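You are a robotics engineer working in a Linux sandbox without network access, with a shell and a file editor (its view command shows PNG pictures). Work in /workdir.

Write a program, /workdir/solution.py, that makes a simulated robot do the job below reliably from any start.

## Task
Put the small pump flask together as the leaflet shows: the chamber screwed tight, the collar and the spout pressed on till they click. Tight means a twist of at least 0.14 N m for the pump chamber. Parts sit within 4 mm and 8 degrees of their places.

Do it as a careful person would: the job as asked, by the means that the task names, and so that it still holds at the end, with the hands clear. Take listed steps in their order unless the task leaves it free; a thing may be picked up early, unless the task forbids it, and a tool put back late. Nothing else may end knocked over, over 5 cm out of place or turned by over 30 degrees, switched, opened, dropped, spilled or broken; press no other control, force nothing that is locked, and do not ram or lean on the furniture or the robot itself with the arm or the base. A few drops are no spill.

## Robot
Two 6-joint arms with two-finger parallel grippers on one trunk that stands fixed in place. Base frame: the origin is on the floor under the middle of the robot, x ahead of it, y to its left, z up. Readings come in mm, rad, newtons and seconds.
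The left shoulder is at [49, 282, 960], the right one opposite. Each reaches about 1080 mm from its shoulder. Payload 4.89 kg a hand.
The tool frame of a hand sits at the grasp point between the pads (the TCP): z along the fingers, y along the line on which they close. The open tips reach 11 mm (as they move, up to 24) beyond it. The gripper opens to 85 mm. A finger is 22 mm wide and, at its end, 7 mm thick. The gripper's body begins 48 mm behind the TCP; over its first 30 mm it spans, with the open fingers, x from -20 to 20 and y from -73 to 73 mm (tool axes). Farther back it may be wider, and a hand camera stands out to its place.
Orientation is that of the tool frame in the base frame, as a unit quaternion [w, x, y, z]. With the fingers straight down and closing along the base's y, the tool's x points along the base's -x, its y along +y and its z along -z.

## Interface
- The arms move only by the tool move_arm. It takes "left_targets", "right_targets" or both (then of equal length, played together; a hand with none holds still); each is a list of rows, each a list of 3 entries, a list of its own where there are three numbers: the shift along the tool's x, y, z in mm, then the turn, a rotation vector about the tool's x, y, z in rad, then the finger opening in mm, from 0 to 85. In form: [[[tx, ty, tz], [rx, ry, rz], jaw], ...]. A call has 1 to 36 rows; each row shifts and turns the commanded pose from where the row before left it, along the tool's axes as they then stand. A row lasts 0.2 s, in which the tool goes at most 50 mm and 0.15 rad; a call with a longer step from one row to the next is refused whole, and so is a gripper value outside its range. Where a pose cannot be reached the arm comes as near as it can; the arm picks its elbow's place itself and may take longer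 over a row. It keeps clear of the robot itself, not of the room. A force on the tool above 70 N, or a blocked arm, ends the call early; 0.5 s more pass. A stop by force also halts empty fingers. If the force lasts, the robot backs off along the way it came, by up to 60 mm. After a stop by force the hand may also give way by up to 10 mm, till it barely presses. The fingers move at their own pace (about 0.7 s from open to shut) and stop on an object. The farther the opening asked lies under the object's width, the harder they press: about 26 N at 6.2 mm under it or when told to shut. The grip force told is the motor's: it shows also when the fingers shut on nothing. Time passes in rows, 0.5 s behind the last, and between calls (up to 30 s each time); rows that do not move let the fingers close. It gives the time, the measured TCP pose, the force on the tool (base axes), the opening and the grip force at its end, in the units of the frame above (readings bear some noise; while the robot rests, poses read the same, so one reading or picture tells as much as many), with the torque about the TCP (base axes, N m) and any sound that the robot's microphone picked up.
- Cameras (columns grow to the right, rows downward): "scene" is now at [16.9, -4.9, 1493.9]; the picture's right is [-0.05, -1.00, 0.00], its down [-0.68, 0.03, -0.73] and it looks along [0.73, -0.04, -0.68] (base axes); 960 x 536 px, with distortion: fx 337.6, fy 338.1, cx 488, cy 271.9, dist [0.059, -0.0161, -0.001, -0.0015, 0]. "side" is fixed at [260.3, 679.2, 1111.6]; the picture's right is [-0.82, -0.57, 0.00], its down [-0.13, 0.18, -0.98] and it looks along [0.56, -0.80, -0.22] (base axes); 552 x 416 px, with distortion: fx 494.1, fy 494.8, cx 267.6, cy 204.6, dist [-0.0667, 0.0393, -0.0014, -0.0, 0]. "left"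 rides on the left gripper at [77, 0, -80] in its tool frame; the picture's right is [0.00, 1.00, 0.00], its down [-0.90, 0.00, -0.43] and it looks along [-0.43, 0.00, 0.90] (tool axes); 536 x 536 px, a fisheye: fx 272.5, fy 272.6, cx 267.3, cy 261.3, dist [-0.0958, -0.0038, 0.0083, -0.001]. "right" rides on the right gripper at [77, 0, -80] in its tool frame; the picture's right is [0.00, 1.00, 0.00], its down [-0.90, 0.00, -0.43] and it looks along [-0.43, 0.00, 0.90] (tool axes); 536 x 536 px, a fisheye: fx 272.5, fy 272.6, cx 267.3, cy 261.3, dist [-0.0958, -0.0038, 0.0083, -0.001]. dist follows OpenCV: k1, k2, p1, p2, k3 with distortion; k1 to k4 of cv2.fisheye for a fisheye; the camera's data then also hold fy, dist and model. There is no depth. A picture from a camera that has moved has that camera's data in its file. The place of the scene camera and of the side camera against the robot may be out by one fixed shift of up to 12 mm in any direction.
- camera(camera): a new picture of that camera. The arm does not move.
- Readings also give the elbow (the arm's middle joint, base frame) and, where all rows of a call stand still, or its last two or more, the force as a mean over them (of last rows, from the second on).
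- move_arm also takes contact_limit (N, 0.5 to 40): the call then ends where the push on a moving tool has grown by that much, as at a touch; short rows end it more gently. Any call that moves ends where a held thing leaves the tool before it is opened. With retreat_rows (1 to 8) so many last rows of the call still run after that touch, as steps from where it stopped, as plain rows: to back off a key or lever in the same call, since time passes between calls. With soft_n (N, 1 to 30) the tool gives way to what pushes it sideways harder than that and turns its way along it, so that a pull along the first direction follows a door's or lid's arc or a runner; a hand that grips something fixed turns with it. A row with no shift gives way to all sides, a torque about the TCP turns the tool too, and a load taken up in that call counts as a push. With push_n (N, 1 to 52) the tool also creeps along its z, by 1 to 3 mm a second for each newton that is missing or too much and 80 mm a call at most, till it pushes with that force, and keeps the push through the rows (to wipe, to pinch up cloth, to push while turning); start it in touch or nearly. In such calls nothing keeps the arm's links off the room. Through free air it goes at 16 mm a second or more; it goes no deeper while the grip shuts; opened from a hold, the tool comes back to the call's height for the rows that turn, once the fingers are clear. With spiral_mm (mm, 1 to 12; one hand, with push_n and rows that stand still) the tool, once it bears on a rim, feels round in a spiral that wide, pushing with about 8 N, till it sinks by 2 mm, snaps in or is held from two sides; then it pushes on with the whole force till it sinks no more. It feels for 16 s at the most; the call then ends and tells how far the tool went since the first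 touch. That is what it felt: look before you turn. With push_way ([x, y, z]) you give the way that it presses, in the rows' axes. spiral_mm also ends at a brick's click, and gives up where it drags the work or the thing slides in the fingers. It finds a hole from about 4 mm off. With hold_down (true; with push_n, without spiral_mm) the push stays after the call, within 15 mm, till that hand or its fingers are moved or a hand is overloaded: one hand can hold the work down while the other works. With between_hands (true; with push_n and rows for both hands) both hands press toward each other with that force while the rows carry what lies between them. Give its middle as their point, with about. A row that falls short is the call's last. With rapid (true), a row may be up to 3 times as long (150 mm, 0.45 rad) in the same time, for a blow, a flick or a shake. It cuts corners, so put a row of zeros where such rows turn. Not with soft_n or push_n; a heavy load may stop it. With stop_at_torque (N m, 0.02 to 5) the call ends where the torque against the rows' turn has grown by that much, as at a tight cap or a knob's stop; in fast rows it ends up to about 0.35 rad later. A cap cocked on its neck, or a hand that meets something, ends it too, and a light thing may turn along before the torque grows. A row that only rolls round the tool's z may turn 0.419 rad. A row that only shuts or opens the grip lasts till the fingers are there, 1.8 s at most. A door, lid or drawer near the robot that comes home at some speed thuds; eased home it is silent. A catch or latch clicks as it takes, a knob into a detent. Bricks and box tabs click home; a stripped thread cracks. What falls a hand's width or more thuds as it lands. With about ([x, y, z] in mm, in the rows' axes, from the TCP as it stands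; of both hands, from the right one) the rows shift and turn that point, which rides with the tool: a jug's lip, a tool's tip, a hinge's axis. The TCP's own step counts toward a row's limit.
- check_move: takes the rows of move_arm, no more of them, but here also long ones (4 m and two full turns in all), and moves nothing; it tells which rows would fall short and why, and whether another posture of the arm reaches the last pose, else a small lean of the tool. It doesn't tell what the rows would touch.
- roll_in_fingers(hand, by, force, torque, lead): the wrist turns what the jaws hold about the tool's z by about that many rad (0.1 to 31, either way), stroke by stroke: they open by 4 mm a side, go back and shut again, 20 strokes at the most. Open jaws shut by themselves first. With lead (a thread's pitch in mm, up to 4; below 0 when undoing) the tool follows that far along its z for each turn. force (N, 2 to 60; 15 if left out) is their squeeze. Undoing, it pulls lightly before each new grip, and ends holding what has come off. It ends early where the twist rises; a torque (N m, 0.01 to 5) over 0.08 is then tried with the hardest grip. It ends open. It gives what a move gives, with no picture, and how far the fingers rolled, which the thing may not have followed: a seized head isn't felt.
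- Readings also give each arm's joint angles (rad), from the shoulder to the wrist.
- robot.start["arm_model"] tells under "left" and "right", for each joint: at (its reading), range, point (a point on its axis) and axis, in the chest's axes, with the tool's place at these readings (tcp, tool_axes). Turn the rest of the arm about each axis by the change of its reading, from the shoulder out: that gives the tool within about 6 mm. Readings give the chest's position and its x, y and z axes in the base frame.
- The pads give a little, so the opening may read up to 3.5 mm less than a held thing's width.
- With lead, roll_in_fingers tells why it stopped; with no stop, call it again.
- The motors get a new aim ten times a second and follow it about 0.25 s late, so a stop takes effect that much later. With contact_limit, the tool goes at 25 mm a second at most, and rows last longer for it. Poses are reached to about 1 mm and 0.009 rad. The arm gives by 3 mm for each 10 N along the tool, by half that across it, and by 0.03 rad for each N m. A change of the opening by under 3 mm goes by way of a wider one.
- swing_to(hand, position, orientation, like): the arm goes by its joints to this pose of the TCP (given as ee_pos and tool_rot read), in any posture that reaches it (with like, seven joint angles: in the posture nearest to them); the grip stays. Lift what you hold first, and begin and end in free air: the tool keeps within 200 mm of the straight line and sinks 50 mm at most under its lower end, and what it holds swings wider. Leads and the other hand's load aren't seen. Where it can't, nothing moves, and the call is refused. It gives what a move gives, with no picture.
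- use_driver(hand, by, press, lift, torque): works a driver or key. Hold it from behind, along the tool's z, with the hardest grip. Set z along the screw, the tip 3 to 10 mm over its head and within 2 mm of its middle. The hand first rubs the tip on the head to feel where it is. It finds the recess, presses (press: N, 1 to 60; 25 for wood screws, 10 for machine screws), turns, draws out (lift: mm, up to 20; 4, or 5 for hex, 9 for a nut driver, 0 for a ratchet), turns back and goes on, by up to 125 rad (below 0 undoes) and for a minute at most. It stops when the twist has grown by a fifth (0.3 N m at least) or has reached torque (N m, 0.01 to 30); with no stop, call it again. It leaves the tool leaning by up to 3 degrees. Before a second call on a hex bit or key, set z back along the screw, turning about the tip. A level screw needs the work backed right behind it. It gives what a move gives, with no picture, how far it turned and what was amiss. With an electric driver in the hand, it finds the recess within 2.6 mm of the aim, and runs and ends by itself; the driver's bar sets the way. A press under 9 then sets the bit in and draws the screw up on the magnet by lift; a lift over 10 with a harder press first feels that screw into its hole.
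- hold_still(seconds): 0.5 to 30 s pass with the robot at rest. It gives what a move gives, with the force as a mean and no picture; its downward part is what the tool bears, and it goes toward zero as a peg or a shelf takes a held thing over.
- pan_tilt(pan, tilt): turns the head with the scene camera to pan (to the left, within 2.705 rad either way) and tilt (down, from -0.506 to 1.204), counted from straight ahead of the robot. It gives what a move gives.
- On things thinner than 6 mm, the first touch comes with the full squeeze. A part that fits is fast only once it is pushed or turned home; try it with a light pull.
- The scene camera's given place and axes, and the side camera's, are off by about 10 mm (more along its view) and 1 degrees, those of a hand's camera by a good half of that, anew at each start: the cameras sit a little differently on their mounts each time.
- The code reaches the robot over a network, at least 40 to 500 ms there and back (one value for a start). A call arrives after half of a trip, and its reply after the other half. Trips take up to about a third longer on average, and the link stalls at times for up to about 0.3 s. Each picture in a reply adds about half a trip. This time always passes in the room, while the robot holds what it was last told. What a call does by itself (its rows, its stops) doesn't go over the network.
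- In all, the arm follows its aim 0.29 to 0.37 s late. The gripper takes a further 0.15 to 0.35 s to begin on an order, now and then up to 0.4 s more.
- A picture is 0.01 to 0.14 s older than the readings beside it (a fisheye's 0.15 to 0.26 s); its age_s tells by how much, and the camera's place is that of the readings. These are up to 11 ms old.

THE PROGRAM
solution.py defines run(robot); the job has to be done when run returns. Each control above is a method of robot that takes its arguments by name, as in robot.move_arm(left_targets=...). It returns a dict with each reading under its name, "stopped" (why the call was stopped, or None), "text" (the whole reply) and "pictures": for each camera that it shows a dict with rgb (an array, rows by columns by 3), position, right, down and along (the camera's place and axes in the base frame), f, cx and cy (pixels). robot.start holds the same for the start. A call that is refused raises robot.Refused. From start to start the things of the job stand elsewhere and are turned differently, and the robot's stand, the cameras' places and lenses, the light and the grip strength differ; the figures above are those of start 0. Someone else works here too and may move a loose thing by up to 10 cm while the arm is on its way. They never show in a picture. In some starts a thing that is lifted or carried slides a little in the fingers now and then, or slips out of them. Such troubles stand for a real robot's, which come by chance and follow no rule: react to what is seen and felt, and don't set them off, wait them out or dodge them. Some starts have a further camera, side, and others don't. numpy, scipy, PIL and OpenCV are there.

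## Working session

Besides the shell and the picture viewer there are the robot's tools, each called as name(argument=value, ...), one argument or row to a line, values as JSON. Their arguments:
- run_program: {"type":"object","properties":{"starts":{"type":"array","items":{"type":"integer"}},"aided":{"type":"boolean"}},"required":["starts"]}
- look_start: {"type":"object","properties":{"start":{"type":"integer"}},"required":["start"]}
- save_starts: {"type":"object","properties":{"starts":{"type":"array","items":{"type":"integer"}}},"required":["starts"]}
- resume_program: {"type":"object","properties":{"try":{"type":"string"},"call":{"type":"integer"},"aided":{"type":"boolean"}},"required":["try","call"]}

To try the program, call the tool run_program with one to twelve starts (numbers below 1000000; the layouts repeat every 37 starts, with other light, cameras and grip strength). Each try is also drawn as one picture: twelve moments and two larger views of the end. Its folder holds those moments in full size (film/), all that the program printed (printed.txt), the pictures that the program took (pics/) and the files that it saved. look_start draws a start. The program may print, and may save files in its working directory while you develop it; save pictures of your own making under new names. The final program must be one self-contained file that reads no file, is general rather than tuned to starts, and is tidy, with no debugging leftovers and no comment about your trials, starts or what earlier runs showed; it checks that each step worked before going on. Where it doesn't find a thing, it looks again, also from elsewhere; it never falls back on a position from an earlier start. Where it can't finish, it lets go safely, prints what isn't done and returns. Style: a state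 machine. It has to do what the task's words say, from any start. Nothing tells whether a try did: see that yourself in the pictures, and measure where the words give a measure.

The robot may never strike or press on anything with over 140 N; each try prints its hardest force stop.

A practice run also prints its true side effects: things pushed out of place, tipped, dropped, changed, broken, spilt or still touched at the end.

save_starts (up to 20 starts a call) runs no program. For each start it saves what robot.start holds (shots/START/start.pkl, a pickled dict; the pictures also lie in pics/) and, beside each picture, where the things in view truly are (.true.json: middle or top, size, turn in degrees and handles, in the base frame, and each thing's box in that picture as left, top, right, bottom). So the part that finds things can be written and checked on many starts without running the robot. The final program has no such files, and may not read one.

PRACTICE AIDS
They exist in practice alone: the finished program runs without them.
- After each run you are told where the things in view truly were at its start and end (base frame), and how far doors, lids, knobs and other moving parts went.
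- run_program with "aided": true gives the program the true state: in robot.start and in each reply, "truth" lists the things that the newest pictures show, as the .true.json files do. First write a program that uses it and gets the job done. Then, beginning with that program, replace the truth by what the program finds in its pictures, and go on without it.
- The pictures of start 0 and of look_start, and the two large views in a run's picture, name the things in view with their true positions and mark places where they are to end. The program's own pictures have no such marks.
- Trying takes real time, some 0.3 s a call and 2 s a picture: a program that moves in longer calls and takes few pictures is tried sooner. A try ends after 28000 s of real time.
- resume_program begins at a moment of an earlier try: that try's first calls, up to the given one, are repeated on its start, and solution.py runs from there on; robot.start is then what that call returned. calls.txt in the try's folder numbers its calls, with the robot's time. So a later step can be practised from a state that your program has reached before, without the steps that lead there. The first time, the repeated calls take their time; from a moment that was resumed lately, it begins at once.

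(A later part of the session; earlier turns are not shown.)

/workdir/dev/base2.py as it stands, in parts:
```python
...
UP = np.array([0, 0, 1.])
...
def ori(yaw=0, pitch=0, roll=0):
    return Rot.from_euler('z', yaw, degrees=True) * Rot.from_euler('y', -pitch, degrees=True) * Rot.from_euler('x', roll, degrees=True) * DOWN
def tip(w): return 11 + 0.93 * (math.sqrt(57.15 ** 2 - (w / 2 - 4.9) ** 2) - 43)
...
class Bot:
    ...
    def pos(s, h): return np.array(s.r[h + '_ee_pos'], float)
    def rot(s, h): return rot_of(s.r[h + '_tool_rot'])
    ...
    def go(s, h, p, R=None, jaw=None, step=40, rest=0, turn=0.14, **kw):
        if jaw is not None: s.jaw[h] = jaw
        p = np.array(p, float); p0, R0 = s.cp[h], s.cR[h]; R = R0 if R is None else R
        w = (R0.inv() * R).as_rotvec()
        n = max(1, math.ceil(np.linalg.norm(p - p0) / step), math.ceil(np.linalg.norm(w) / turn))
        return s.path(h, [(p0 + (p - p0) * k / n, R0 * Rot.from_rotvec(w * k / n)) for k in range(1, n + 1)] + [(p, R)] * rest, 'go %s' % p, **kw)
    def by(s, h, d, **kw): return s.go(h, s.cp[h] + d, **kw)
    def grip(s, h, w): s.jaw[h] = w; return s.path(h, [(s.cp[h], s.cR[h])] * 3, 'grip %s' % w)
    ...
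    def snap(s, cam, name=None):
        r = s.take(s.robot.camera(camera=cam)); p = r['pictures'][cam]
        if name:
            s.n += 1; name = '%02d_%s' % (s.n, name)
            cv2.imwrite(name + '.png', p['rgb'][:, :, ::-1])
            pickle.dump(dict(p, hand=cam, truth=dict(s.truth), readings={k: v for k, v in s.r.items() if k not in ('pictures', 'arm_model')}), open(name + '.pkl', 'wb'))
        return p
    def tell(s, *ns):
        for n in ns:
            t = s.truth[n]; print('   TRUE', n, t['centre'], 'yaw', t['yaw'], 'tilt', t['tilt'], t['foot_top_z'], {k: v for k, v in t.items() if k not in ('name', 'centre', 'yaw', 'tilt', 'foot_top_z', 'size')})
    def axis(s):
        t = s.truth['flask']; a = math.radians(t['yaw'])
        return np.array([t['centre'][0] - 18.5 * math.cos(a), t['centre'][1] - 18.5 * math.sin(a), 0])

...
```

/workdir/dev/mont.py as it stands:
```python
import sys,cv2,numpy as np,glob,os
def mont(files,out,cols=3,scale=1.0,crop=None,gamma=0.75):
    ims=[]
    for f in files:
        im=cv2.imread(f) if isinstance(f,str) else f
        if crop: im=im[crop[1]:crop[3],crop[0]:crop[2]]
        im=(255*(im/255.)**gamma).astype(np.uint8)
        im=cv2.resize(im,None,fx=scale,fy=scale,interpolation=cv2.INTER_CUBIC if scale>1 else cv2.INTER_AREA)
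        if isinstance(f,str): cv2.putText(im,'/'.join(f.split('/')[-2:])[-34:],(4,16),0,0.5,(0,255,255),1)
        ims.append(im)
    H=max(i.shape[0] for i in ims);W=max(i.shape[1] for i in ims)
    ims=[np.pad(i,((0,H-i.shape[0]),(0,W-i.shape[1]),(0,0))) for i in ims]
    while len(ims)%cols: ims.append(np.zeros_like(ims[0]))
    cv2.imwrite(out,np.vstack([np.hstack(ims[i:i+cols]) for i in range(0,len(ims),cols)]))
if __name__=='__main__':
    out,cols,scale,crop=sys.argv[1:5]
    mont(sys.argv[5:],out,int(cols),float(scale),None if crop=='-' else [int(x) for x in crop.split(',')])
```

resume_program(
  try="006_start0",
  call=63,
  aided=true,
)

```text
start 0: the program ran to its end; ended at 401 s after 166 calls; force stops 0; side effects: pf collar is still touched; picture: runs/010_start0/film.png
truly, at the start (base frame, mm): small pump flask middle [844.0, -4.0, 817.0], turned -101.0 degrees; neck gasket middle [710.0, 123.0, 747.0], turned -116.0 degrees; short siphon middle [855.0, 241.0, 827.0], turned -97.0 degrees; air valve middle [774.0, 205.0, 756.0], turned -95.0 degrees; pump spring middle [679.0, -138.0, 757.0], turned -105.0 degrees; pump bellows middle [796.0, -146.0, 760.0], turned -105.0 degrees; red plunger middle [719.0, -222.0, 752.0], turned -112.0 degrees; pump chamber middle [866.0, 147.0, 764.0], turned -83.0 degrees; top collar middle [906.0, -231.0, 751.0], turned -118.0 degrees; flask spout middle [716.0, -47.0, 751.0], turned -168.0 degrees; wooden valve holder middle [774.0, 205.0, 748.0], turned -95.0 degrees; wooden siphon holder middle [855.0, 241.0, 770.0], turned -97.0 degrees; new seal middle [780.0, 440.0, 744.0], turned 180.0 degrees; black thumb nut middle [745.0, 530.0, 747.0], turned 180.0 degrees; brass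 ring nut middle [920.0, 380.0, 746.0], turned 180.0 degrees; flask leaflet middle [1026.0, 114.0, 883.0], turned -87.0 degrees
truly, at the end (base frame, mm): small pump flask middle [839.0, -3.0, 817.0], turned -119.0 degrees; short siphon middle [848.0, 14.0, 843.0], turned -125.0 degrees; air valve middle [848.0, 13.0, 916.0], turned -103.0 degrees; pump spring middle [849.0, 13.0, 924.0], turned -101.0 degrees; pump bellows middle [848.0, 14.0, 926.0], turned -96.0 degrees; red plunger middle [848.0, 14.0, 954.0], turned -100.0 degrees; pump chamber middle [848.0, 14.0, 907.0], turned 73.0 degrees; top collar middle [848.0, 15.0, 956.0], turned -102.0 degrees; flask spout middle [716.0, -47.0, 751.0], turned -168.0 degrees; flask leaflet middle [1026.0, 114.0, 883.0], turned -87.0 degrees; wooden valve holder middle [774.0, 205.0, 748.0], turned -95.0 degrees; wooden siphon holder middle [855.0, 241.0, 770.0], turned -97.0 degrees; new seal middle [780.0, 440.0, 744.0], turned 180.0 degrees; black thumb nut middle [745.0, 530.0, 747.0], turned 180.0 degrees; brass ring nut middle [920.0, 380.0, 746.0], turned 180.0 degrees; chrome dome middle [775.0, 615.0, 746.0], turned 180.0 degrees
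0, -0.01, 0.0] w 48.4 g 0.1  
   TRUE plunger [849.0, 13.0, 954.0] yaw -100.0 tilt 0 [942.0, 966.0] {}
   TRUE flask [839.0, -3.0, 817.0] yaw -119.0 tilt 0 [740.0, 894.0] {}
[372.8] right go [ 845.4   11.1 1010. ] -> [845.9, 11.6, 1009.4] F [1.1, 0.5, -0.3] T [-0.02, -0.02, -0.02] w 48.4 g 0.1  
[375.0] right go [ 900.93 -232.13 1010.  ] -> [901.2, -230.6, 1007.8] F [-0.1, 1.0, -0.3] T [0.02, 0.03, 0.04] w 85.3 g 0.0  
[377.2] right go [ 900.93 -232.13  821.29] -> [900.5, -229.6, 820.4] F [0.09, -0.03, -0.05] T [-0.02, 0.0, -0.03] w 85.3 g 0.0  
[379.0] right go [ 900.93 -232.13  796.29] -> [900.5, -230.6, 794.6] F [0.2, 0.1, -0.5] T [-0.03, 0.01, -0.05] w 78.7 g 0.0  
[381.4] right go [ 900.93 -232.13  766.29] -> [901.3, -231.5, 764.8] F [-0.8, -0.7, 0.2] T [0.0, -0.04, -0.01] w 78.7 g 0.1  
[383.4] right grip 0 -> [901.3, -231.5, 764.9] F [-0.06, 0.04, 0.12] T [0.0, -0.02, 0.01] w 57.6 g 25.1  
   TRUE collar [906.0, -230.0, 751.0] yaw -118.0 tilt 0 [740.0, 762.0] {}
[385.4] right go [ 900.93 -232.13  781.29] -> [900.9, -231.4, 780.3] F [-0.5, 0.1, 0.2] T [0.02, -0.02, 0.0] w 57.6 g 25.1  
[387.3] right go [ 900.93 -232.13  826.29] -> [900.8, -230.3, 824.3] F [-0.1, -0.8, -1.2] T [0.01, -0.01, 0.02] w 57.6 g 25.0  
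[389.1] right go [ 900.93 -232.13 1008.  ] -> [901.0, -233.3, 1005.5] F [-0.3, -0.6, 0.0] T [-0.02, 0.04, -0.02] w 57.6 g 25.0  
[391.3] right go [ 843.45   11.54 1008.  ] -> [843.8, 11.3, 1008.9] F [0.0, 0.1, 0.7] T [-0.04, -0.01, 0.02] w 57.6 g 25.6  
[392.3] right go [ 843.45   11.54 1009.88] -> [843.9, 11.5, 1010.5] F [-0.1, 1.6, 0.8] T [-0.01, 0.0, 0.0] w 57.6 g 25.5  
[394.7] right go [843.45  11.54 998.88] -> [843.9, 12.7, 999.0] F [0.07, 0.19, -0.37] T [-0.06, 0.04, -0.01] w 57.6 g 25.8  
   TRUE collar [848.0, 15.0, 985.0] yaw -102.0 tilt 0 [974.0, 996.0] {}
   TRUE flask [839.0, -3.0, 817.0] yaw -119.0 tilt 0 [740.0, 894.0] {}
[397.4] right go [843.45  11.54 990.88] -> [844.2, 11.3, 992.4] F [-0.9, -0.3, -0.6] T [0.01, -0.01, -0.01] w 57.6 g 25.6  
[399.1] right go [843.45  11.54 971.88] -> [843.9, 12.2, 973.0] F [0.8, -0.7, 2.6] T [-0.06, -0.06, 0.0] w 57.6 g 26.3  
[401.1] right go [843.45  11.54 946.88] -> [844.1, 12.6, 969.5] F [1.0, -0.1, 0.0] T [-0.01, -0.01, 0.0] w 57.6 g 26.0 stopped in row 7 (right hand): the force on the tool changed by as much as  
   foot at [848.48  14.35 944.6 ]
   TRUE collar [848.0, 15.0, 956.0] yaw -102.0 tilt 0 [945.0, 967.0] {}
   TRUE flask [839.0, -3.0, 817.0] yaw -119.0 tilt 0 [740.0, 894.0] {}
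```

```bash
cd /workdir; R=$(ls -d runs/* | tail -1); grep  "TRUE\|stopped\|foot\|twist\|grip 0\|sound\|reach" $R/printed.txt | cut -c1-220; python3 dev/mont.py v/a.png 5 1.2 118,150,418,450 $R/0[2-9]*.png $R/[12]*.png
```

```text
[215.7] left turn -110 -> [844.4, 12.8, 935.3] F [0.2, -0.2, 0.2] T [0.01, 0.01, -0.26] w 57.0 g 25.3 stopped in row 4 (left hand): the torque grew by the amount asked; the comm 
   twist 0.011776678384841427
   twist 0.0073411675027967764
   twist 0.12227976261319835
   twist 0.03862985768763524
   twist 0.21047326027817478
   twist 0.021281899534542945
   TRUE chamber [848.0, 14.0, 907.0] yaw 73.0 tilt 0 [883.0, 932.0] {}
   TRUE flask [839.0, -3.0, 817.0] yaw -119.0 tilt 0 [740.0, 894.0] {}
[243.6] left grip 0 -> [765.5, 207.1, 782.0] F [0.04, 0.02, 0.08] T [0.03, 0.0, 0.03] w 13.6 g 26.2  
   TRUE valve [774.0, 205.0, 757.0] yaw -95.0 tilt 0 [747.0, 766.0] {}
   TRUE valve [848.0, 13.0, 930.0] yaw -106.0 tilt 0 [920.0, 939.0] {}
   TRUE flask [839.0, -3.0, 817.0] yaw -119.0 tilt 0 [740.0, 894.0] {}
[259.2] left go [840.05  16.91 939.  ] -> [840.5, 16.9, 949.6] F [-1.3, -0.1, 0.7] T [-0.01, 0.0, 0.01] w 13.6 g 25.4 stopped in row 4 (left hand): the force on the tool changed by as much as w 
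   foot at [848.48  13.33 914.6 ]
   TRUE valve [848.0, 13.0, 924.0] yaw -106.0 tilt 0 [915.0, 934.0] {}
   TRUE flask [839.0, -3.0, 817.0] yaw -119.0 tilt 0 [740.0, 894.0] {}
   TRUE valve [848.0, 14.0, 916.0] yaw -103.0 tilt 0 [907.0, 926.0] {}
   TRUE flask [839.0, -3.0, 817.0] yaw -119.0 tilt 0 [740.0, 894.0] {}
[278.1] right grip 0 -> [672.7, -141.0, 786.9] F [-0.06, 0.15, 0.16] T [-0.02, -0.02, -0.03] w 23.7 g 25.7  
   TRUE spring [679.0, -138.0, 758.0] yaw -105.0 tilt 0 [740.0, 775.0] {}
   TRUE spring [848.0, 12.0, 955.0] yaw -101.0 tilt 0 [937.0, 972.0] {}
   TRUE flask [839.0, -3.0, 817.0] yaw -119.0 tilt 0 [740.0, 894.0] {}
   foot at [848.77  12.86 906.3 ]
   TRUE spring [849.0, 13.0, 924.0] yaw -101.0 tilt 0 [906.0, 941.0] {}
   TRUE flask [839.0, -3.0, 817.0] yaw -119.0 tilt 0 [740.0, 894.0] {}
   TRUE spring [849.0, 13.0, 924.0] yaw -101.0 tilt 0 [906.0, 941.0] {}
   TRUE flask [839.0, -3.0, 817.0] yaw -119.0 tilt 0 [740.0, 894.0] {}
[313.5] right grip 0 -> [790.9, -147.8, 790.3] F [0.02, 0.21, -0.15] T [0.02, -0.01, -0.03] w 48.3 g 26.0  
   TRUE bellows [796.0, -146.0, 760.0] yaw -105.0 tilt 0 [740.0, 780.0] {}
   TRUE bellows [850.0, 13.0, 969.0] yaw -97.0 tilt 0 [949.0, 989.0] {}
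   TRUE flask [839.0, -3.0, 817.0] yaw -119.0 tilt 0 [740.0, 894.0] {}
   foot at [848.84  13.29 906.9 ]
   TRUE bellows [849.0, 13.0, 927.0] yaw -97.0 tilt 0 [907.0, 947.0] {}
   TRUE flask [839.0, -3.0, 817.0] yaw -119.0 tilt 0 [740.0, 894.0] {}
   TRUE bellows [849.0, 13.0, 926.0] yaw -96.0 tilt 0 [906.0, 946.0] {}
   TRUE flask [839.0, -3.0, 817.0] yaw -119.0 tilt 0 [740.0, 894.0] {}
[351.4] right grip 0 -> [714.5, -223.7, 778.0] F [-0.03, 0.04, 0.08] T [0.01, 0.0, -0.01] w 39.1 g 25.3  
   TRUE plunger [719.0, -222.0, 752.0] yaw -112.0 tilt 0 [740.0, 764.0] {}
   TRUE plunger [849.0, 13.0, 968.0] yaw -100.0 tilt 0 [956.0, 980.0] {}
   TRUE flask [839.0, -3.0, 817.0] yaw -119.0 tilt 0 [740.0, 894.0] {}
[367.6] right go [843.89  10.71 970.01] -> [845.4, 11.1, 980.4] F [-0.1, -0.5, -1.2] T [-0.01, 0.02, 0.0] w 39.1 g 25.8 stopped in row 9 (right hand): the force on the tool changed by as much as  
   foot at [849.57  13.43 942.4 ]
   TRUE plunger [849.0, 13.0, 954.0] yaw -100.0 tilt 0 [942.0, 967.0] {}
   TRUE flask [839.0, -3.0, 817.0] yaw -119.0 tilt 0 [740.0, 894.0] {}
   TRUE plunger [849.0, 13.0, 954.0] yaw -100.0 tilt 0 [942.0, 966.0] {}
   TRUE flask [839.0, -3.0, 817.0] yaw -119.0 tilt 0 [740.0, 894.0] {}
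[383.4] right grip 0 -> [901.3, -231.5, 764.9] F [-0.06, 0.04, 0.12] T [0.0, -0.02, 0.01] w 57.6 g 25.1  
   TRUE collar [906.0, -230.0, 751.0] yaw -118.0 tilt 0 [740.0, 762.0] {}
   TRUE collar [848.0, 15.0, 985.0] yaw -102.0 tilt 0 [974.0, 996.0] {}
   TRUE flask [839.0, -3.0, 817.0] yaw -119.0 tilt 0 [740.0, 894.0] {}
[401.1] right go [843.45  11.54 946.88] -> [844.1, 12.6, 969.5] F [1.0, -0.1, 0.0] T [-0.01, -0.01, 0.0] w 57.6 g 26.0 stopped in row 7 (right hand): the force on the tool changed by as much as  
   foot at [848.48  14.35 944.6 ]
   TRUE collar [848.0, 15.0, 956.0] yaw -102.0 tilt 0 [945.0, 967.0] {}
   TRUE flask [839.0, -3.0, 817.0] yaw -119.0 tilt 0 [740.0, 894.0] {}
```

View /workdir/v/a.png

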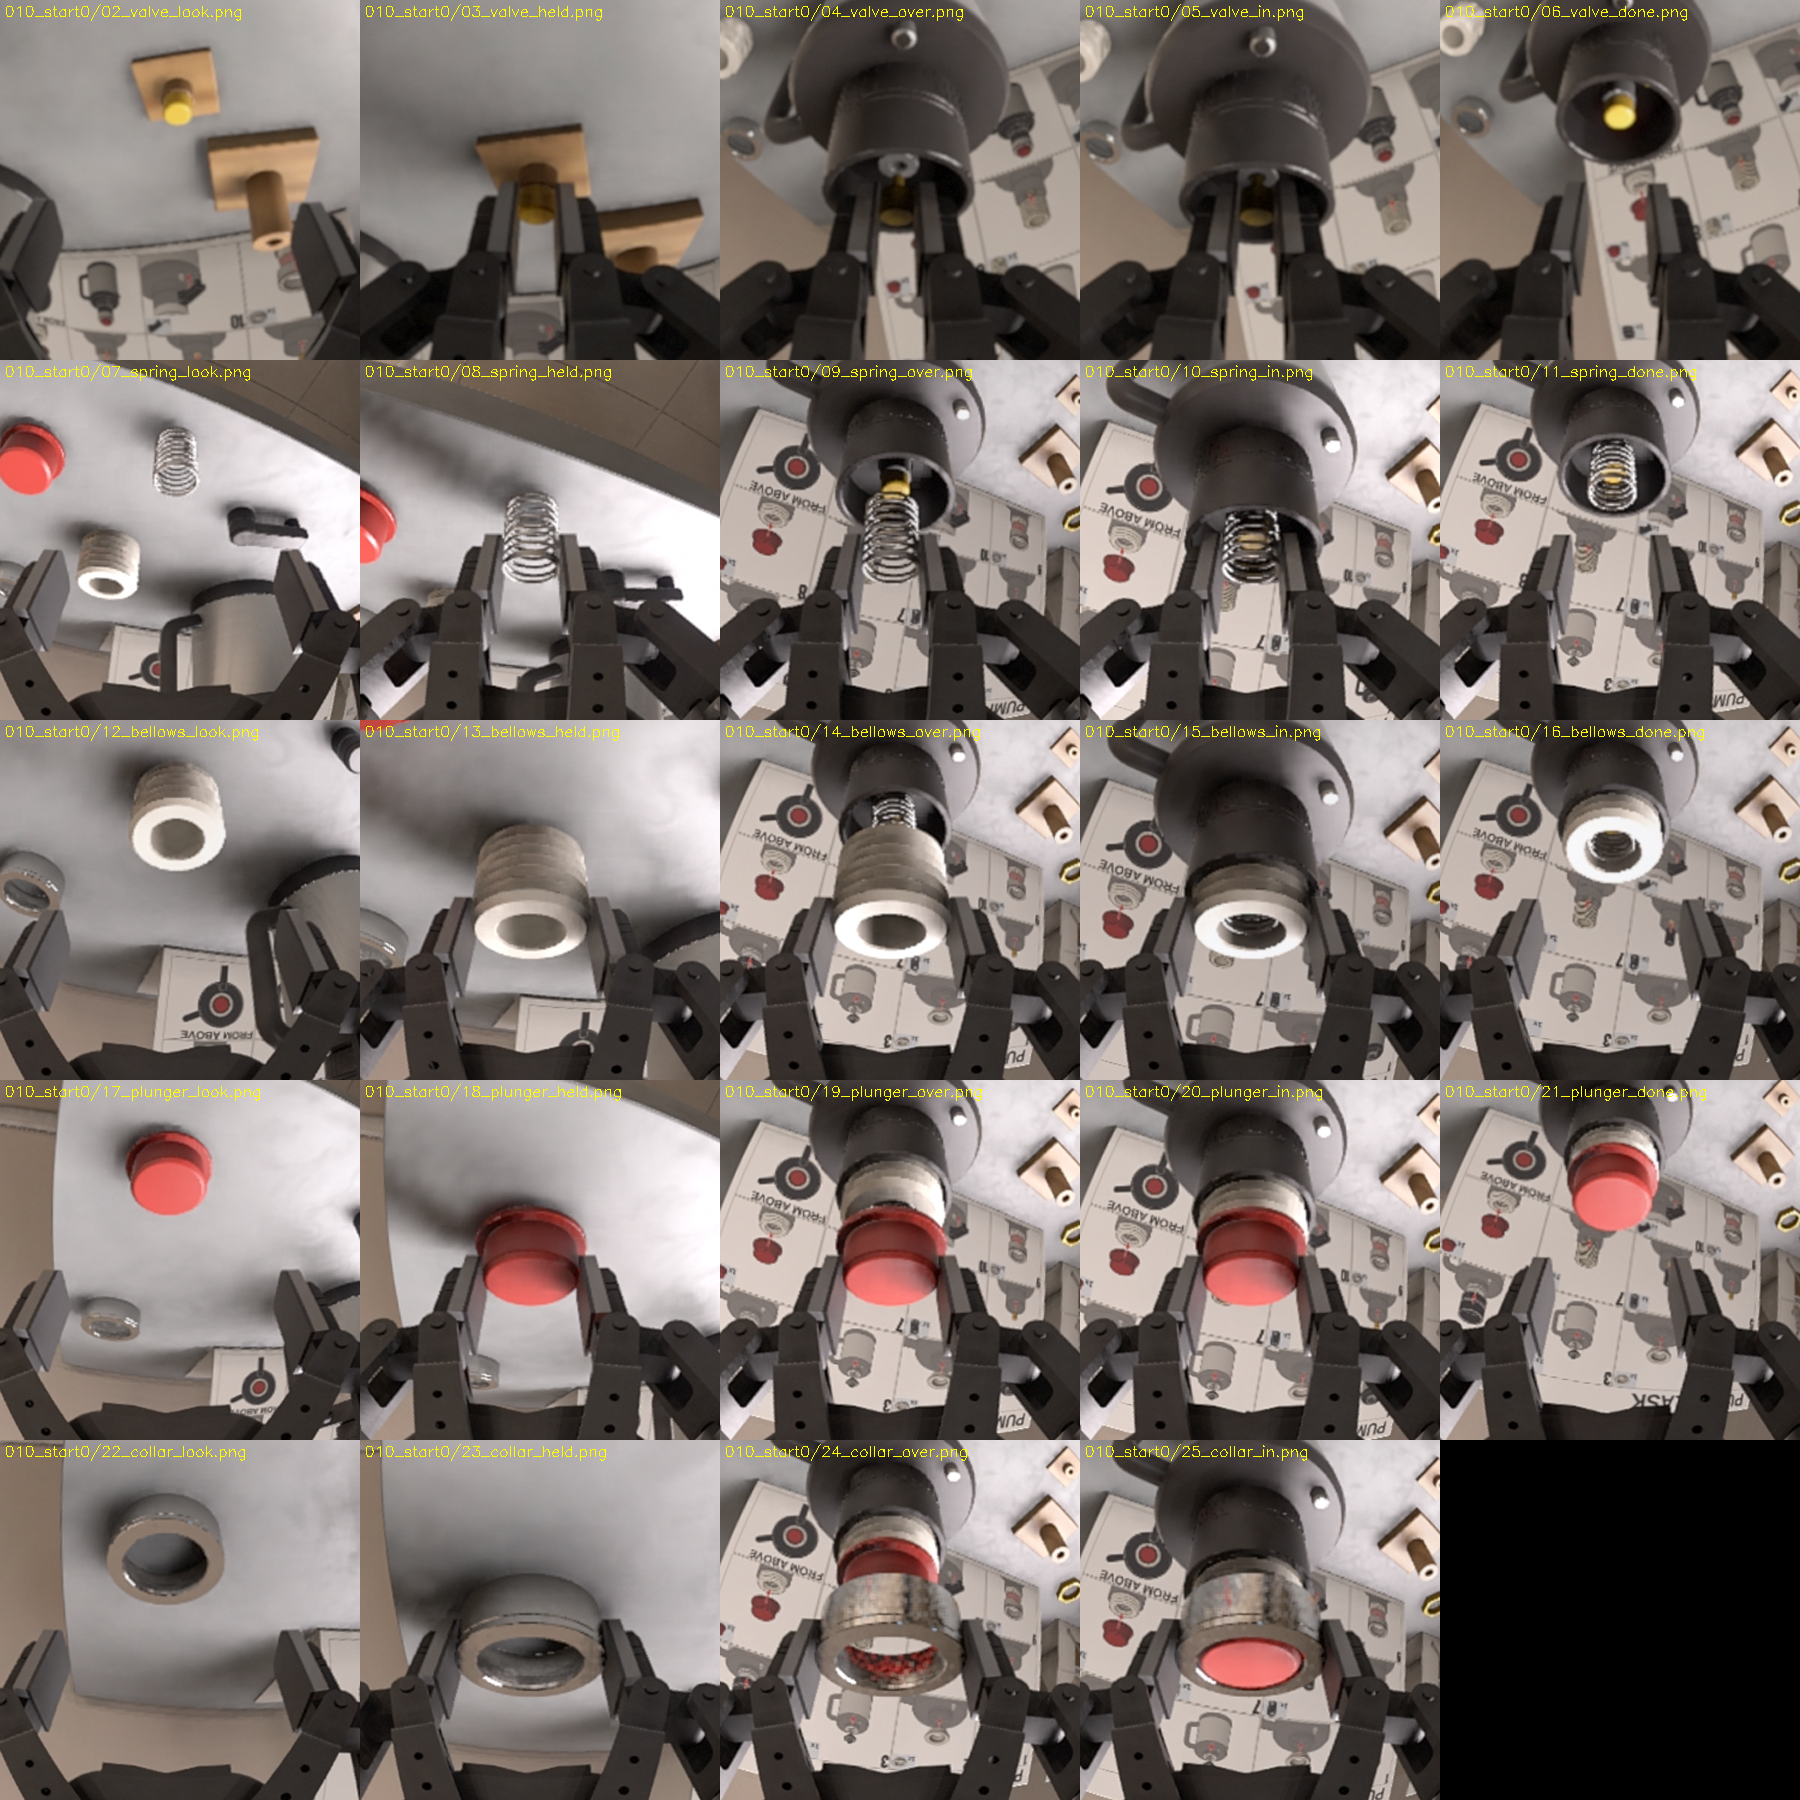

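```bash
cd /workdir; tail -1 runs/010_start0/calls.txt; cat dev/base2.py > solution.py; cat >> solution.py <<'E'
def run(robot):
    b = Bot(robot); h = 'right'; b.jaw[h] = 0
    for k in range(12):
        b.by(h, -UP * 3, step=1.5, rest=2)
        if 'sound' in b.last['text'] or b.last[h + '_mean force'][2] > 30: break
    print(b.last['text'][:300])
    b.snap(h, 'collar_push'); b.tell('collar', 'plunger', 'flask')
    b.by(h, UP * 8, step=2, rest=2); b.by(h, UP * 6, step=2, rest=2); b.by(h, UP * 3, step=2, rest=2)
    b.grip(h, 70); b.by(h, UP * 50, rest=1); b.snap(h, 'collar_done'); b.tell('collar', 'plunger', 'flask')
    t = b.truth['spout']; a = math.radians(t['yaw']); d = np.array([math.sin(a), -math.cos(a), 0]); print('nozzle dir', d)
    S = np.array([*t['centre'][:2], 740]) - d * 20.5
    yaw = math.degrees(math.atan2(-d[1], -d[0]))
    b.go(h, [600, -300, 1030], ori(0, 20))
    h = 'left'
    R = ori(yaw, 20); tcp = S + d * 4 + UP * 13 - R.apply([0, 0, tip(20) - 4])
    b.go(h, [*tcp[:2], 1000], R, jaw=85); b.go(h, tcp + UP * 55, jaw=45, rest=2); b.snap(h, 'spout_look')
    b.go(h, tcp + UP * 25); b.go(h, tcp, step=4, contact_limit=5); b.grip(h, 0); b.snap(h, 'spout_held'); b.tell('spout')
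    off = b.rot(h).inv().apply(S - b.pos(h))
    b.by(h, UP * 15, step=3); b.by(h, UP * 160)
    f = b.truth['flask']; a = math.radians(f['yaw']); d = np.array([math.sin(a), -math.cos(a), 0])
    G = b.axis() + d * 44; R = ori(math.degrees(math.atan2(-d[1], -d[0])), 20)
    at = lambda z: G + UP * z - R.apply(off)
    b.go(h, at(895) + d * 50, R); b.go(h, at(895), step=8); b.go(h, at(890), step=1, rest=2); b.snap(h, 'spout_over'); b.tell('spout', 'flask')
    b.go(h, at(865), step=1, contact_limit=4); print('   foot at', b.pos(h) + b.rot(h).apply(off)); b.snap(h, 'spout_in'); b.tell('spout', 'flask')
    for k in range(12):
        b.by(h, -UP * 2, step=1, rest=2)
        if 'sound' in b.last['text'] or b.last[h + '_mean force'][2] > 25: break
    b.snap(h, 'spout_push'); b.tell('spout', 'flask')
E
```

```text
229 401.2 s camera
```

resume_program(
  try="010_start0",
  call=229,
  aided=true,
)

```text
start 0: the program ran to its end; ended at 473 s after 45 calls; force stops 0; side effects: pf spout is still touched; picture: runs/011_start0/film.png
truly, at the start (base frame, mm): small pump flask middle [844.0, -4.0, 817.0], turned -101.0 degrees; neck gasket middle [710.0, 123.0, 747.0], turned -116.0 degrees; short siphon middle [855.0, 241.0, 827.0], turned -97.0 degrees; air valve middle [774.0, 205.0, 756.0], turned -95.0 degrees; pump spring middle [679.0, -138.0, 757.0], turned -105.0 degrees; pump bellows middle [796.0, -146.0, 760.0], turned -105.0 degrees; red plunger middle [719.0, -222.0, 752.0], turned -112.0 degrees; pump chamber middle [866.0, 147.0, 764.0], turned -83.0 degrees; top collar middle [906.0, -231.0, 751.0], turned -118.0 degrees; flask spout middle [716.0, -47.0, 751.0], turned -168.0 degrees; wooden valve holder middle [774.0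, 205.0, 748.0], turned -95.0 degrees; wooden siphon holder middle [855.0, 241.0, 770.0], turned -97.0 degrees; new seal middle [780.0, 440.0, 744.0], turned 180.0 degrees; black thumb nut middle [745.0, 530.0, 747.0], turned 180.0 degrees; brass ring nut middle [920.0, 380.0, 746.0], turned 180.0 degrees; flask leaflet middle [1026.0, 114.0, 883.0], turned -87.0 degrees
truly, at the end (base frame, mm): small pump flask middle [836.0, 0.0, 817.0], turned -122.0 degrees; air valve middle [774.0, 205.0, 756.0], turned -95.0 degrees; pump spring middle [847.0, 15.0, 924.0], turned -101.0 degrees; pump bellows middle [847.0, 17.0, 926.0], turned -94.0 degrees; red plunger middle [846.0, 16.0, 954.0], turned -97.0 degrees; pump chamber middle [846.0, 16.0, 907.0], turned 67.0 degrees; top collar middle [846.0, 16.0, 943.0], turned -98.0 degrees; flask spout middle [792.0, 50.0, 891.0], turned -122.0 degrees; wooden valve holder middle [774.0, 205.0, 748.0], turned -95.0 degrees; flask leaflet middle [1026.0, 114.0, 883.0], turned -87.0 degrees; wooden siphon holder middle [855.0, 241.0, 770.0], turned -97.0 degrees; brass ring nut middle [920.0, 380.0, 746.0], turned 180.0 degrees; new seal middle [780.0, 440.0, 744.0], turned 180.0 degrees
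, 770.7] F [-0.06, -0.07, 0.03] T [0.0, 0.0, 0.04] w 21.2 g 25.7  
   TRUE spout [716.0, -47.0, 751.0] yaw -167.0 tilt 0 [740.0, 762.0] {}
[446.6] left go [718.01 -56.47 786.74] -> [717.6, -56.2, 784.8] F [-0.8, -0.6, -0.7] T [0.05, 0.03, 0.02] w 21.2 g 25.8  
[448.2] left go [718.01 -56.47 946.74] -> [719.8, -60.2, 946.9] F [-0.1, 0.3, -0.1] T [0.0, 0.0, 0.03] w 21.2 g 25.8  
[450.2] left go [757.9  72.6 925.7] -> [757.9, 72.2, 926.7] F [-0.1, 0.1, -0.4] T [0.0, 0.0, -0.01] w 21.2 g 26.2  
[452.4] left go [799.84  45.37 925.7 ] -> [798.2, 45.2, 924.3] F [0.0, 0.5, -0.7] T [0.02, 0.01, -0.02] w 21.2 g 25.7  
[454.6] left go [799.84  45.37 920.7 ] -> [799.1, 45.3, 920.3] F [-0.04, 0.11, 0.01] T [-0.01, -0.02, -0.02] w 21.2 g 26.3  
   TRUE spout [791.0, 50.0, 901.0] yaw -123.0 tilt 0 [889.0, 912.0] {}
   TRUE flask [836.0, 0.0, 817.0] yaw -123.0 tilt 0 [740.0, 894.0] {}
[458.0] left go [799.84  45.37 895.7 ] -> [799.9, 45.5, 910.7] F [0.2, 0.5, -0.4] T [0.0, -0.03, 0.05] w 21.2 g 25.9 stopped in row 13 (left hand): the force on the tool changed by as much as  {'heard': 'snap'}
   foot at [809.21  39.63 879.99]
   TRUE spout [792.0, 50.0, 891.0] yaw -122.0 tilt 0 [880.0, 902.0] {}
   TRUE flask [836.0, 0.0, 817.0] yaw -122.0 tilt 0 [740.0, 894.0] {}
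[459.8] left go [799.9  45.5 908.7] -> [799.8, 45.5, 910.7] F [-0.25, 0.84, 1.92] T [-0.03, -0.01, 0.02] w 21.2 g 25.6  
[461.4] left go [799.9  45.5 906.7] -> [799.8, 45.5, 910.7] F [0.09, 0.61, 6.14] T [-0.11, 0.06, 0.04] w 21.2 g 26.5  
[463.0] left go [799.9  45.5 904.7] -> [799.5, 45.6, 910.7] F [2.05, -0.19, 9.34] T [-0.08, -0.08, 0.06] w 21.2 g 26.1  
[464.6] left go [799.9  45.5 902.7] -> [799.6, 45.5, 910.7] F [-0.57, 3.17, 11.23] T [-0.17, -0.09, 0.05] w 21.2 g 26.1  
[466.2] left go [799.9  45.5 900.7] -> [799.6, 45.5, 910.6] F [-1.85, 3.15, 14.31] T [-0.09, -0.03, 0.04] w 21.2 g 25.6  
[467.8] left go [799.9  45.5 898.7] -> [799.6, 45.6, 910.5] F [-2.05, 0.94, 17.37] T [-0.04, -0.05, 0.0] w 21.2 g 25.8  
[469.3] left go [799.9  45.5 896.7] -> [799.6, 45.5, 910.4] F [-3.42, 3.46, 21.05] T [-0.05, -0.05, 0.01] w 21.2 g 26.2  
[470.9] left go [799.9  45.5 894.7] -> [799.6, 45.6, 910.3] F [-4.01, 1.99, 23.58] T [-0.09, -0.1, -0.01] w 21.2 g 26.3  
[472.5] left go [799.9  45.5 892.7] -> [799.6, 45.6, 910.2] F [-4.34, 1.92, 25.38] T [-0.12, -0.13, 0.0] w 21.2 g 25.9  
   TRUE spout [792.0, 50.0, 891.0] yaw -122.0 tilt 0 [880.0, 902.0] {}
   TRUE flask [836.0, 0.0, 817.0] yaw -122.0 tilt 0 [740.0, 894.0] {}
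```

```bash
cd /workdir; R=$(ls -d runs/* | tail -1); cat $R/printed.txt | cut -c1-220; python3 dev/mont.py v/a.png 4 1.5 118,150,418,450 $R/[0-9]*.png
```

```text
[402.6] right go [844.1  12.3 970.4] -> [844.2, 13.0, 973.1] F [-0.21, -0.54, 4.84] T [-0.08, -0.11, 0.01] w 57.6 g 25.5  
[404.1] right go [844.1  12.3 967.4] -> [844.6, 12.8, 972.6] F [-0.41, -0.31, 8.72] T [-0.1, -0.21, -0.01] w 57.6 g 26.1  
[405.7] right go [844.1  12.3 964.4] -> [844.9, 12.5, 963.2] F [0.07, 0.01, -0.04] T [0.01, 0.0, -0.02] w 57.6 g 26.3  
[407.3] right go [844.1  12.3 961.4] -> [844.1, 12.6, 960.8] F [-0.02, -0.21, -0.13] T [0.02, 0.0, -0.01] w 57.6 g 25.4  
[408.9] right go [844.1  12.3 958.4] -> [843.9, 11.7, 958.5] F [-0.26, -0.66, 1.34] T [-0.01, 0.02, 0.03] w 57.6 g 25.3  
[410.5] right go [844.1  12.3 955.4] -> [844.1, 11.5, 957.1] F [1.23, -0.56, 4.16] T [0.02, 0.03, -0.07] w 57.6 g 25.6  {'heard': 'snap'}
[412.1] right go [844.1  12.3 952.4] -> [844.1, 11.6, 957.1] F [-0.53, -2.65, 8.57] T [-0.01, 0.07, -0.05] w 57.6 g 25.4  
[413.6] right go [844.1  12.3 949.4] -> [844.1, 11.6, 957.0] F [-0.5, -2.56, 13.56] T [0.04, 0.03, -0.04] w 57.6 g 25.5  
[415.2] right go [844.1  12.3 946.4] -> [844.2, 11.6, 956.7] F [-1.2, -2.75, 17.72] T [0.04, -0.06, -0.13] w 57.6 g 26.3  
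[416.8] right go [844.1  12.3 943.4] -> [844.2, 11.7, 954.8] F [1.06, -2.43, 20.4] T [0.0, -0.1, -0.08] w 57.6 g 25.6  
[418.4] right go [844.1  12.3 940.4] -> [844.4, 11.8, 949.5] F [0.48, -2.15, 17.08] T [-0.02, -0.01, -0.15] w 57.6 g 26.1  
[420.0] right go [844.1  12.3 937.4] -> [844.3, 11.8, 949.4] F [1.15, -2.03, 21.04] T [-0.18, -0.11, -0.07] w 57.6 g 25.5  
clock: 420.0
left_ee_pos: [648.0, 379.9, 1039.9]
left_tool_rot: [0.173, 0.07, 0.982, -0.015]
left_ft_force: [-0.4, -0.6, -0.7]
left_mean force: [0.18, -0.49, -0.11]
left_torque: [0.0, 0.03, -0.03]
left_gripper_width: 22.0
left_grip_force: 0.0
left_joint angles: [-0.213, 0.075, 0.0, 1.885, 2.286, 1.4
   TRUE collar [848.0, 14.0, 943.0] yaw -99.0 tilt 0 [932.0, 954.0] {}
   TRUE plunger [848.0, 15.0, 954.0] yaw -98.0 tilt 0 [942.0, 966.0] {}
   TRUE flask [838.0, -2.0, 817.0] yaw -124.0 tilt 0 [740.0, 894.0] {}
[422.2] right go [844.1  12.3 945.4] -> [844.4, 11.8, 949.4] F [2.04, -2.07, 8.98] T [-0.07, -0.23, -0.12] w 57.6 g 25.5  
[424.0] right go [844.1  12.3 951.4] -> [844.4, 11.9, 949.5] F [2.53, -1.41, -0.27] T [-0.07, -0.29, -0.02] w 57.6 g 25.4  
[425.6] right go [844.1  12.3 954.4] -> [844.7, 12.6, 952.1] F [0.04, 0.06, -7.04] T [0.02, 0.03, -0.02] w 57.6 g 25.1  
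[427.8] right grip 70 -> [844.4, 12.8, 951.9] F [0.1, 0.06, -1.26] T [0.0, 0.02, -0.03] w 70.8 g 0.1  
[429.2] right go [ 844.1   12.3 1004.4] -> [844.4, 12.9, 1004.5] F [-0.6, 0.2, -0.2] T [-0.01, 0.01, -0.01] w 70.8 g 0.0  
   TRUE collar [847.0, 15.0, 943.0] yaw -99.0 tilt 0 [932.0, 954.0] {}
   TRUE plunger [847.0, 16.0, 954.0] yaw -98.0 tilt 0 [942.0, 966.0] {}
   TRUE flask [836.0, 0.0, 817.0] yaw -123.0 tilt 0 [740.0, 894.0] {}
nozzle dir [-0.21  0.98  0.  ]
[432.2] right go [ 600. -300. 1030.] -> [601.3, -298.4, 1032.6] F [0.5, 0.7, 0.2] T [0.01, 0.01, 0.01] w 70.8 g 0.0  
[436.3] left go [ 718.01  -56.47 1000.  ] -> [717.9, -56.3, 1001.2] F [-0.2, 0.4, -0.1] T [-0.02, 0.0, 0.02] w 85.0 g 0.2  
[438.5] left go [718.01 -56.47 826.74] -> [717.6, -57.1, 827.9] F [0.38, -0.34, -0.09] T [-0.01, -0.02, 0.01] w 45.2 g 0.0  
[440.6] left go [718.01 -56.47 796.74] -> [717.5, -56.3, 797.1] F [0.7, -0.3, 0.8] T [0.04, 0.02, 0.04] w 45.2 g 0.1  
[442.8] left go [718.01 -56.47 771.74] -> [717.8, -56.3, 770.6] F [0.3, 0.0, -0.2] T [-0.01, -0.02, 0.01] w 45.2 g 0.0  
[444.6] left grip 0 -> [717.8, -56.3, 770.7] F [-0.06, -0.07, 0.03] T [0.0, 0.0, 0.04] w 21.2 g 25.7  
   TRUE spout [716.0, -47.0, 751.0] yaw -167.0 tilt 0 [740.0, 762.0] {}
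[446.6] left go [718.01 -56.47 786.74] -> [717.6, -56.2, 784.8] F [-0.8, -0.6, -0.7] T [0.05, 0.03, 0.02] w 21.2 g 25.8  
[448.2] left go [718.01 -56.47 946.74] -> [719.8, -60.2, 946.9] F [-0.1, 0.3, -0.1] T [0.0, 0.0, 0.03] w 21.2 g 25.8  
[450.2] left go [757.9  72.6 925.7] -> [757.9, 72.2, 926.7] F [-0.1, 0.1, -0.4] T [0.0, 0.0, -0.01] w 21.2 g 26.2  
[452.4] left go [799.84  45.37 925.7 ] -> [798.2, 45.2, 924.3] F [0.0, 0.5, -0.7] T [0.02, 0.01, -0.02] w 21.2 g 25.7  
[454.6] left go [799.84  45.37 920.7 ] -> [799.1, 45.3, 920.3] F [-0.04, 0.11, 0.01] T [-0.01, -0.02, -0.02] w 21.2 g 26.3  
   TRUE spout [791.0, 50.0, 901.0] yaw -123.0 tilt 0 [889.0, 912.0] {}
   TRUE flask [836.0, 0.0, 817.0] yaw -123.0 tilt 0 [740.0, 894.0] {}
[458.0] left go [799.84  45.37 895.7 ] -> [799.9, 45.5, 910.7] F [0.2, 0.5, -0.4] T [0.0, -0.03, 0.05] w 21.2 g 25.9 stopped in row 13 (left hand): the force on the tool changed by as much as  {'heard': 'snap'}
   foot at [809.21  39.63 879.99]
   TRUE spout [792.0, 50.0, 891.0] yaw -122.0 tilt 0 [880.0, 902.0] {}
   TRUE flask [836.0, 0.0, 817.0] yaw -122.0 tilt 0 [740.0, 894.0] {}
[459.8] left go [799.9  45.5 908.7] -> [799.8, 45.5, 910.7] F [-0.25, 0.84, 1.92] T [-0.03, -0.01, 0.02] w 21.2 g 25.6  
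[461.4] left go [799.9  45.5 906.7] -> [799.8, 45.5, 910.7] F [0.09, 0.61, 6.14] T [-0.11, 0.06, 0.04] w 21.2 g 26.5  
[463.0] left go [799.9  45.5 904.7] -> [799.5, 45.6, 910.7] F [2.05, -0.19, 9.34] T [-0.08, -0.08, 0.06] w 21.2 g 26.1  
[464.6] left go [799.9  45.5 902.7] -> [799.6, 45.5, 910.7] F [-0.57, 3.17, 11.23] T [-0.17, -0.09, 0.05] w 21.2 g 26.1  
[466.2] left go [799.9  45.5 900.7] -> [799.6, 45.5, 910.6] F [-1.85, 3.15, 14.31] T [-0.09, -0.03, 0.04] w 21.2 g 25.6  
[467.8] left go [799.9  45.5 898.7] -> [799.6, 45.6, 910.5] F [-2.05, 0.94, 17.37] T [-0.04, -0.05, 0.0] w 21.2 g 25.8  
[469.3] left go [799.9  45.5 896.7] -> [799.6, 45.5, 910.4] F [-3.42, 3.46, 21.05] T [-0.05, -0.05, 0.01] w 21.2 g 26.2  
[470.9] left go [799.9  45.5 894.7] -> [799.6, 45.6, 910.3] F [-4.01, 1.99, 23.58] T [-0.09, -0.1, -0.01] w 21.2 g 26.3  
[472.5] left go [799.9  45.5 892.7] -> [799.6, 45.6, 910.2] F [-4.34, 1.92, 25.38] T [-0.12, -0.13, 0.0] w 21.2 g 25.9  
   TRUE spout [792.0, 50.0, 891.0] yaw -122.0 tilt 0 [880.0, 902.0] {}
   TRUE flask [836.0, 0.0, 817.0] yaw -122.0 tilt 0 [740.0, 894.0] {}
```

View /workdir/v/a.png

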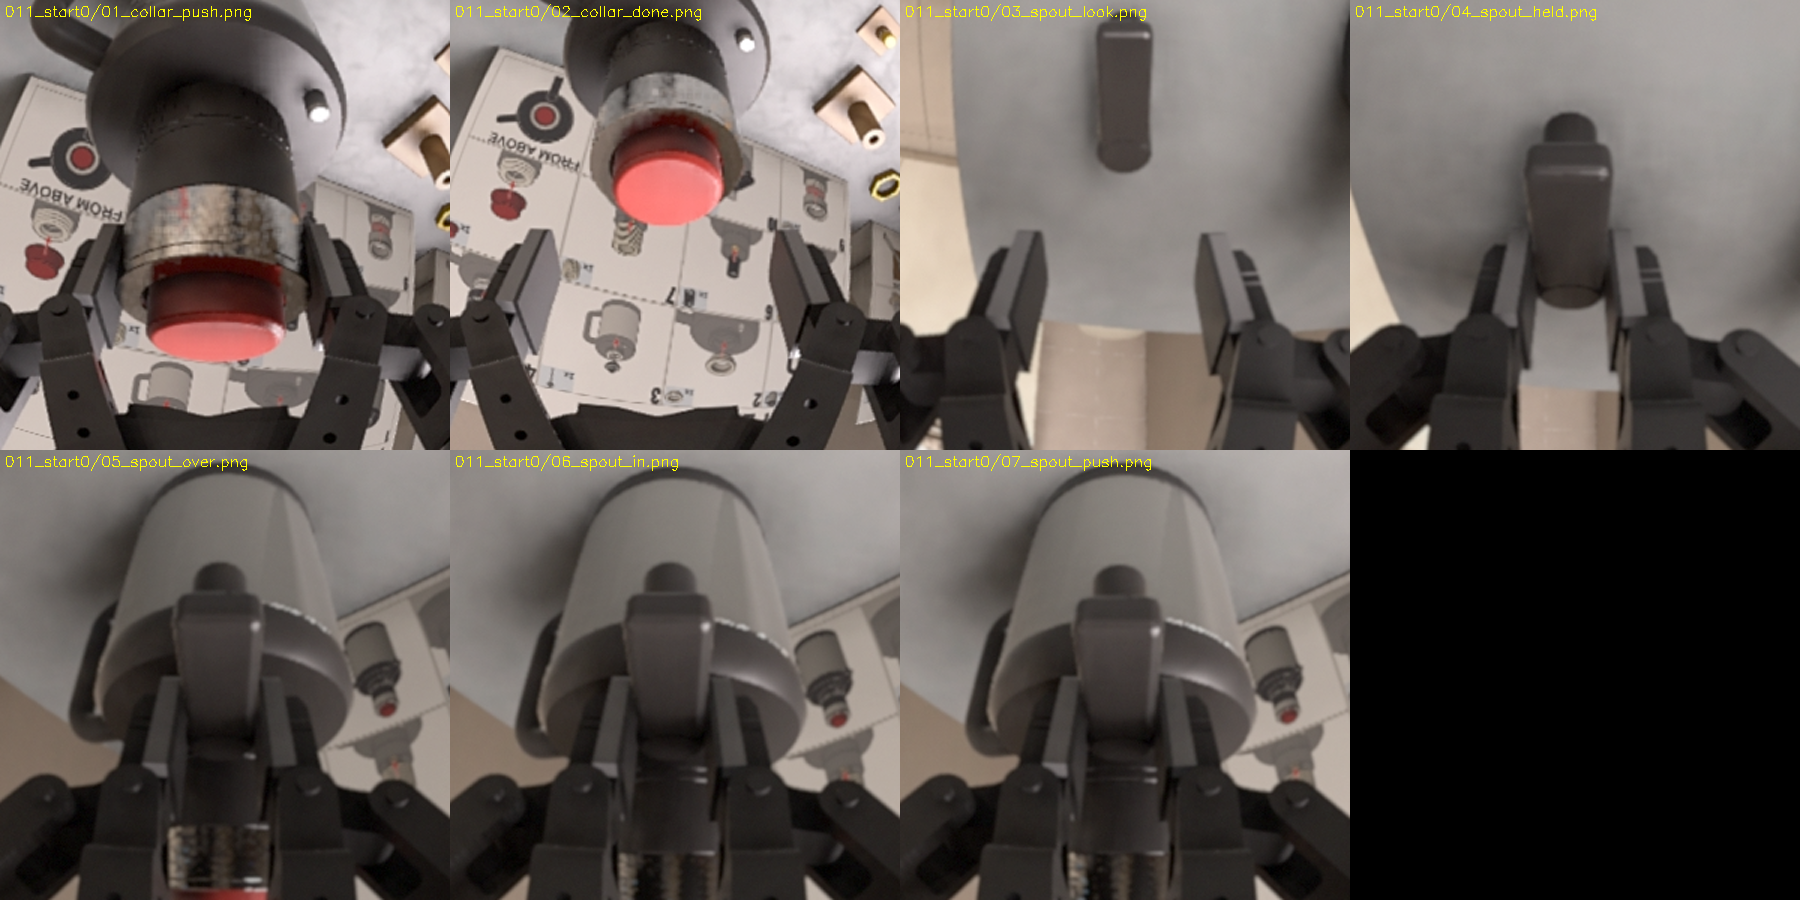

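```bash
cd /workdir; cat dev/base2.py > solution.py; cat >> solution.py <<'E'
VIEWS = {'left': [((740, 250, 1050), 0, 0), ((790, 90, 1020), 0, 0), ((810, 170, 960), 60, 5), ((800, 150, 960), -20, 20), ((810, 110, 960), -90, 5)],
         'right': [((740, -220, 1050), 0, 0), ((790, -70, 1020), 0, 0), ((810, -170, 960), -60, 5), ((800, -140, 960), 20, 20), ((810, -100, 960), 90, 5)]}
def run(robot):
    b = Bot(robot); b.log = lambda *a: None
    for h, s in (('right', -1), ('left', 1)):
        if h == 'right': b.go('left', [560, 330, 1080])
        for p, yaw, pitch in VIEWS[h]:
            b.go(h, p, ori(yaw, pitch)); b.snap(h, 'survey')
        if h == 'right': b.go(h, [560, s * 330, 1080], ori(0, 0))
E
```

```text
(no output)
```

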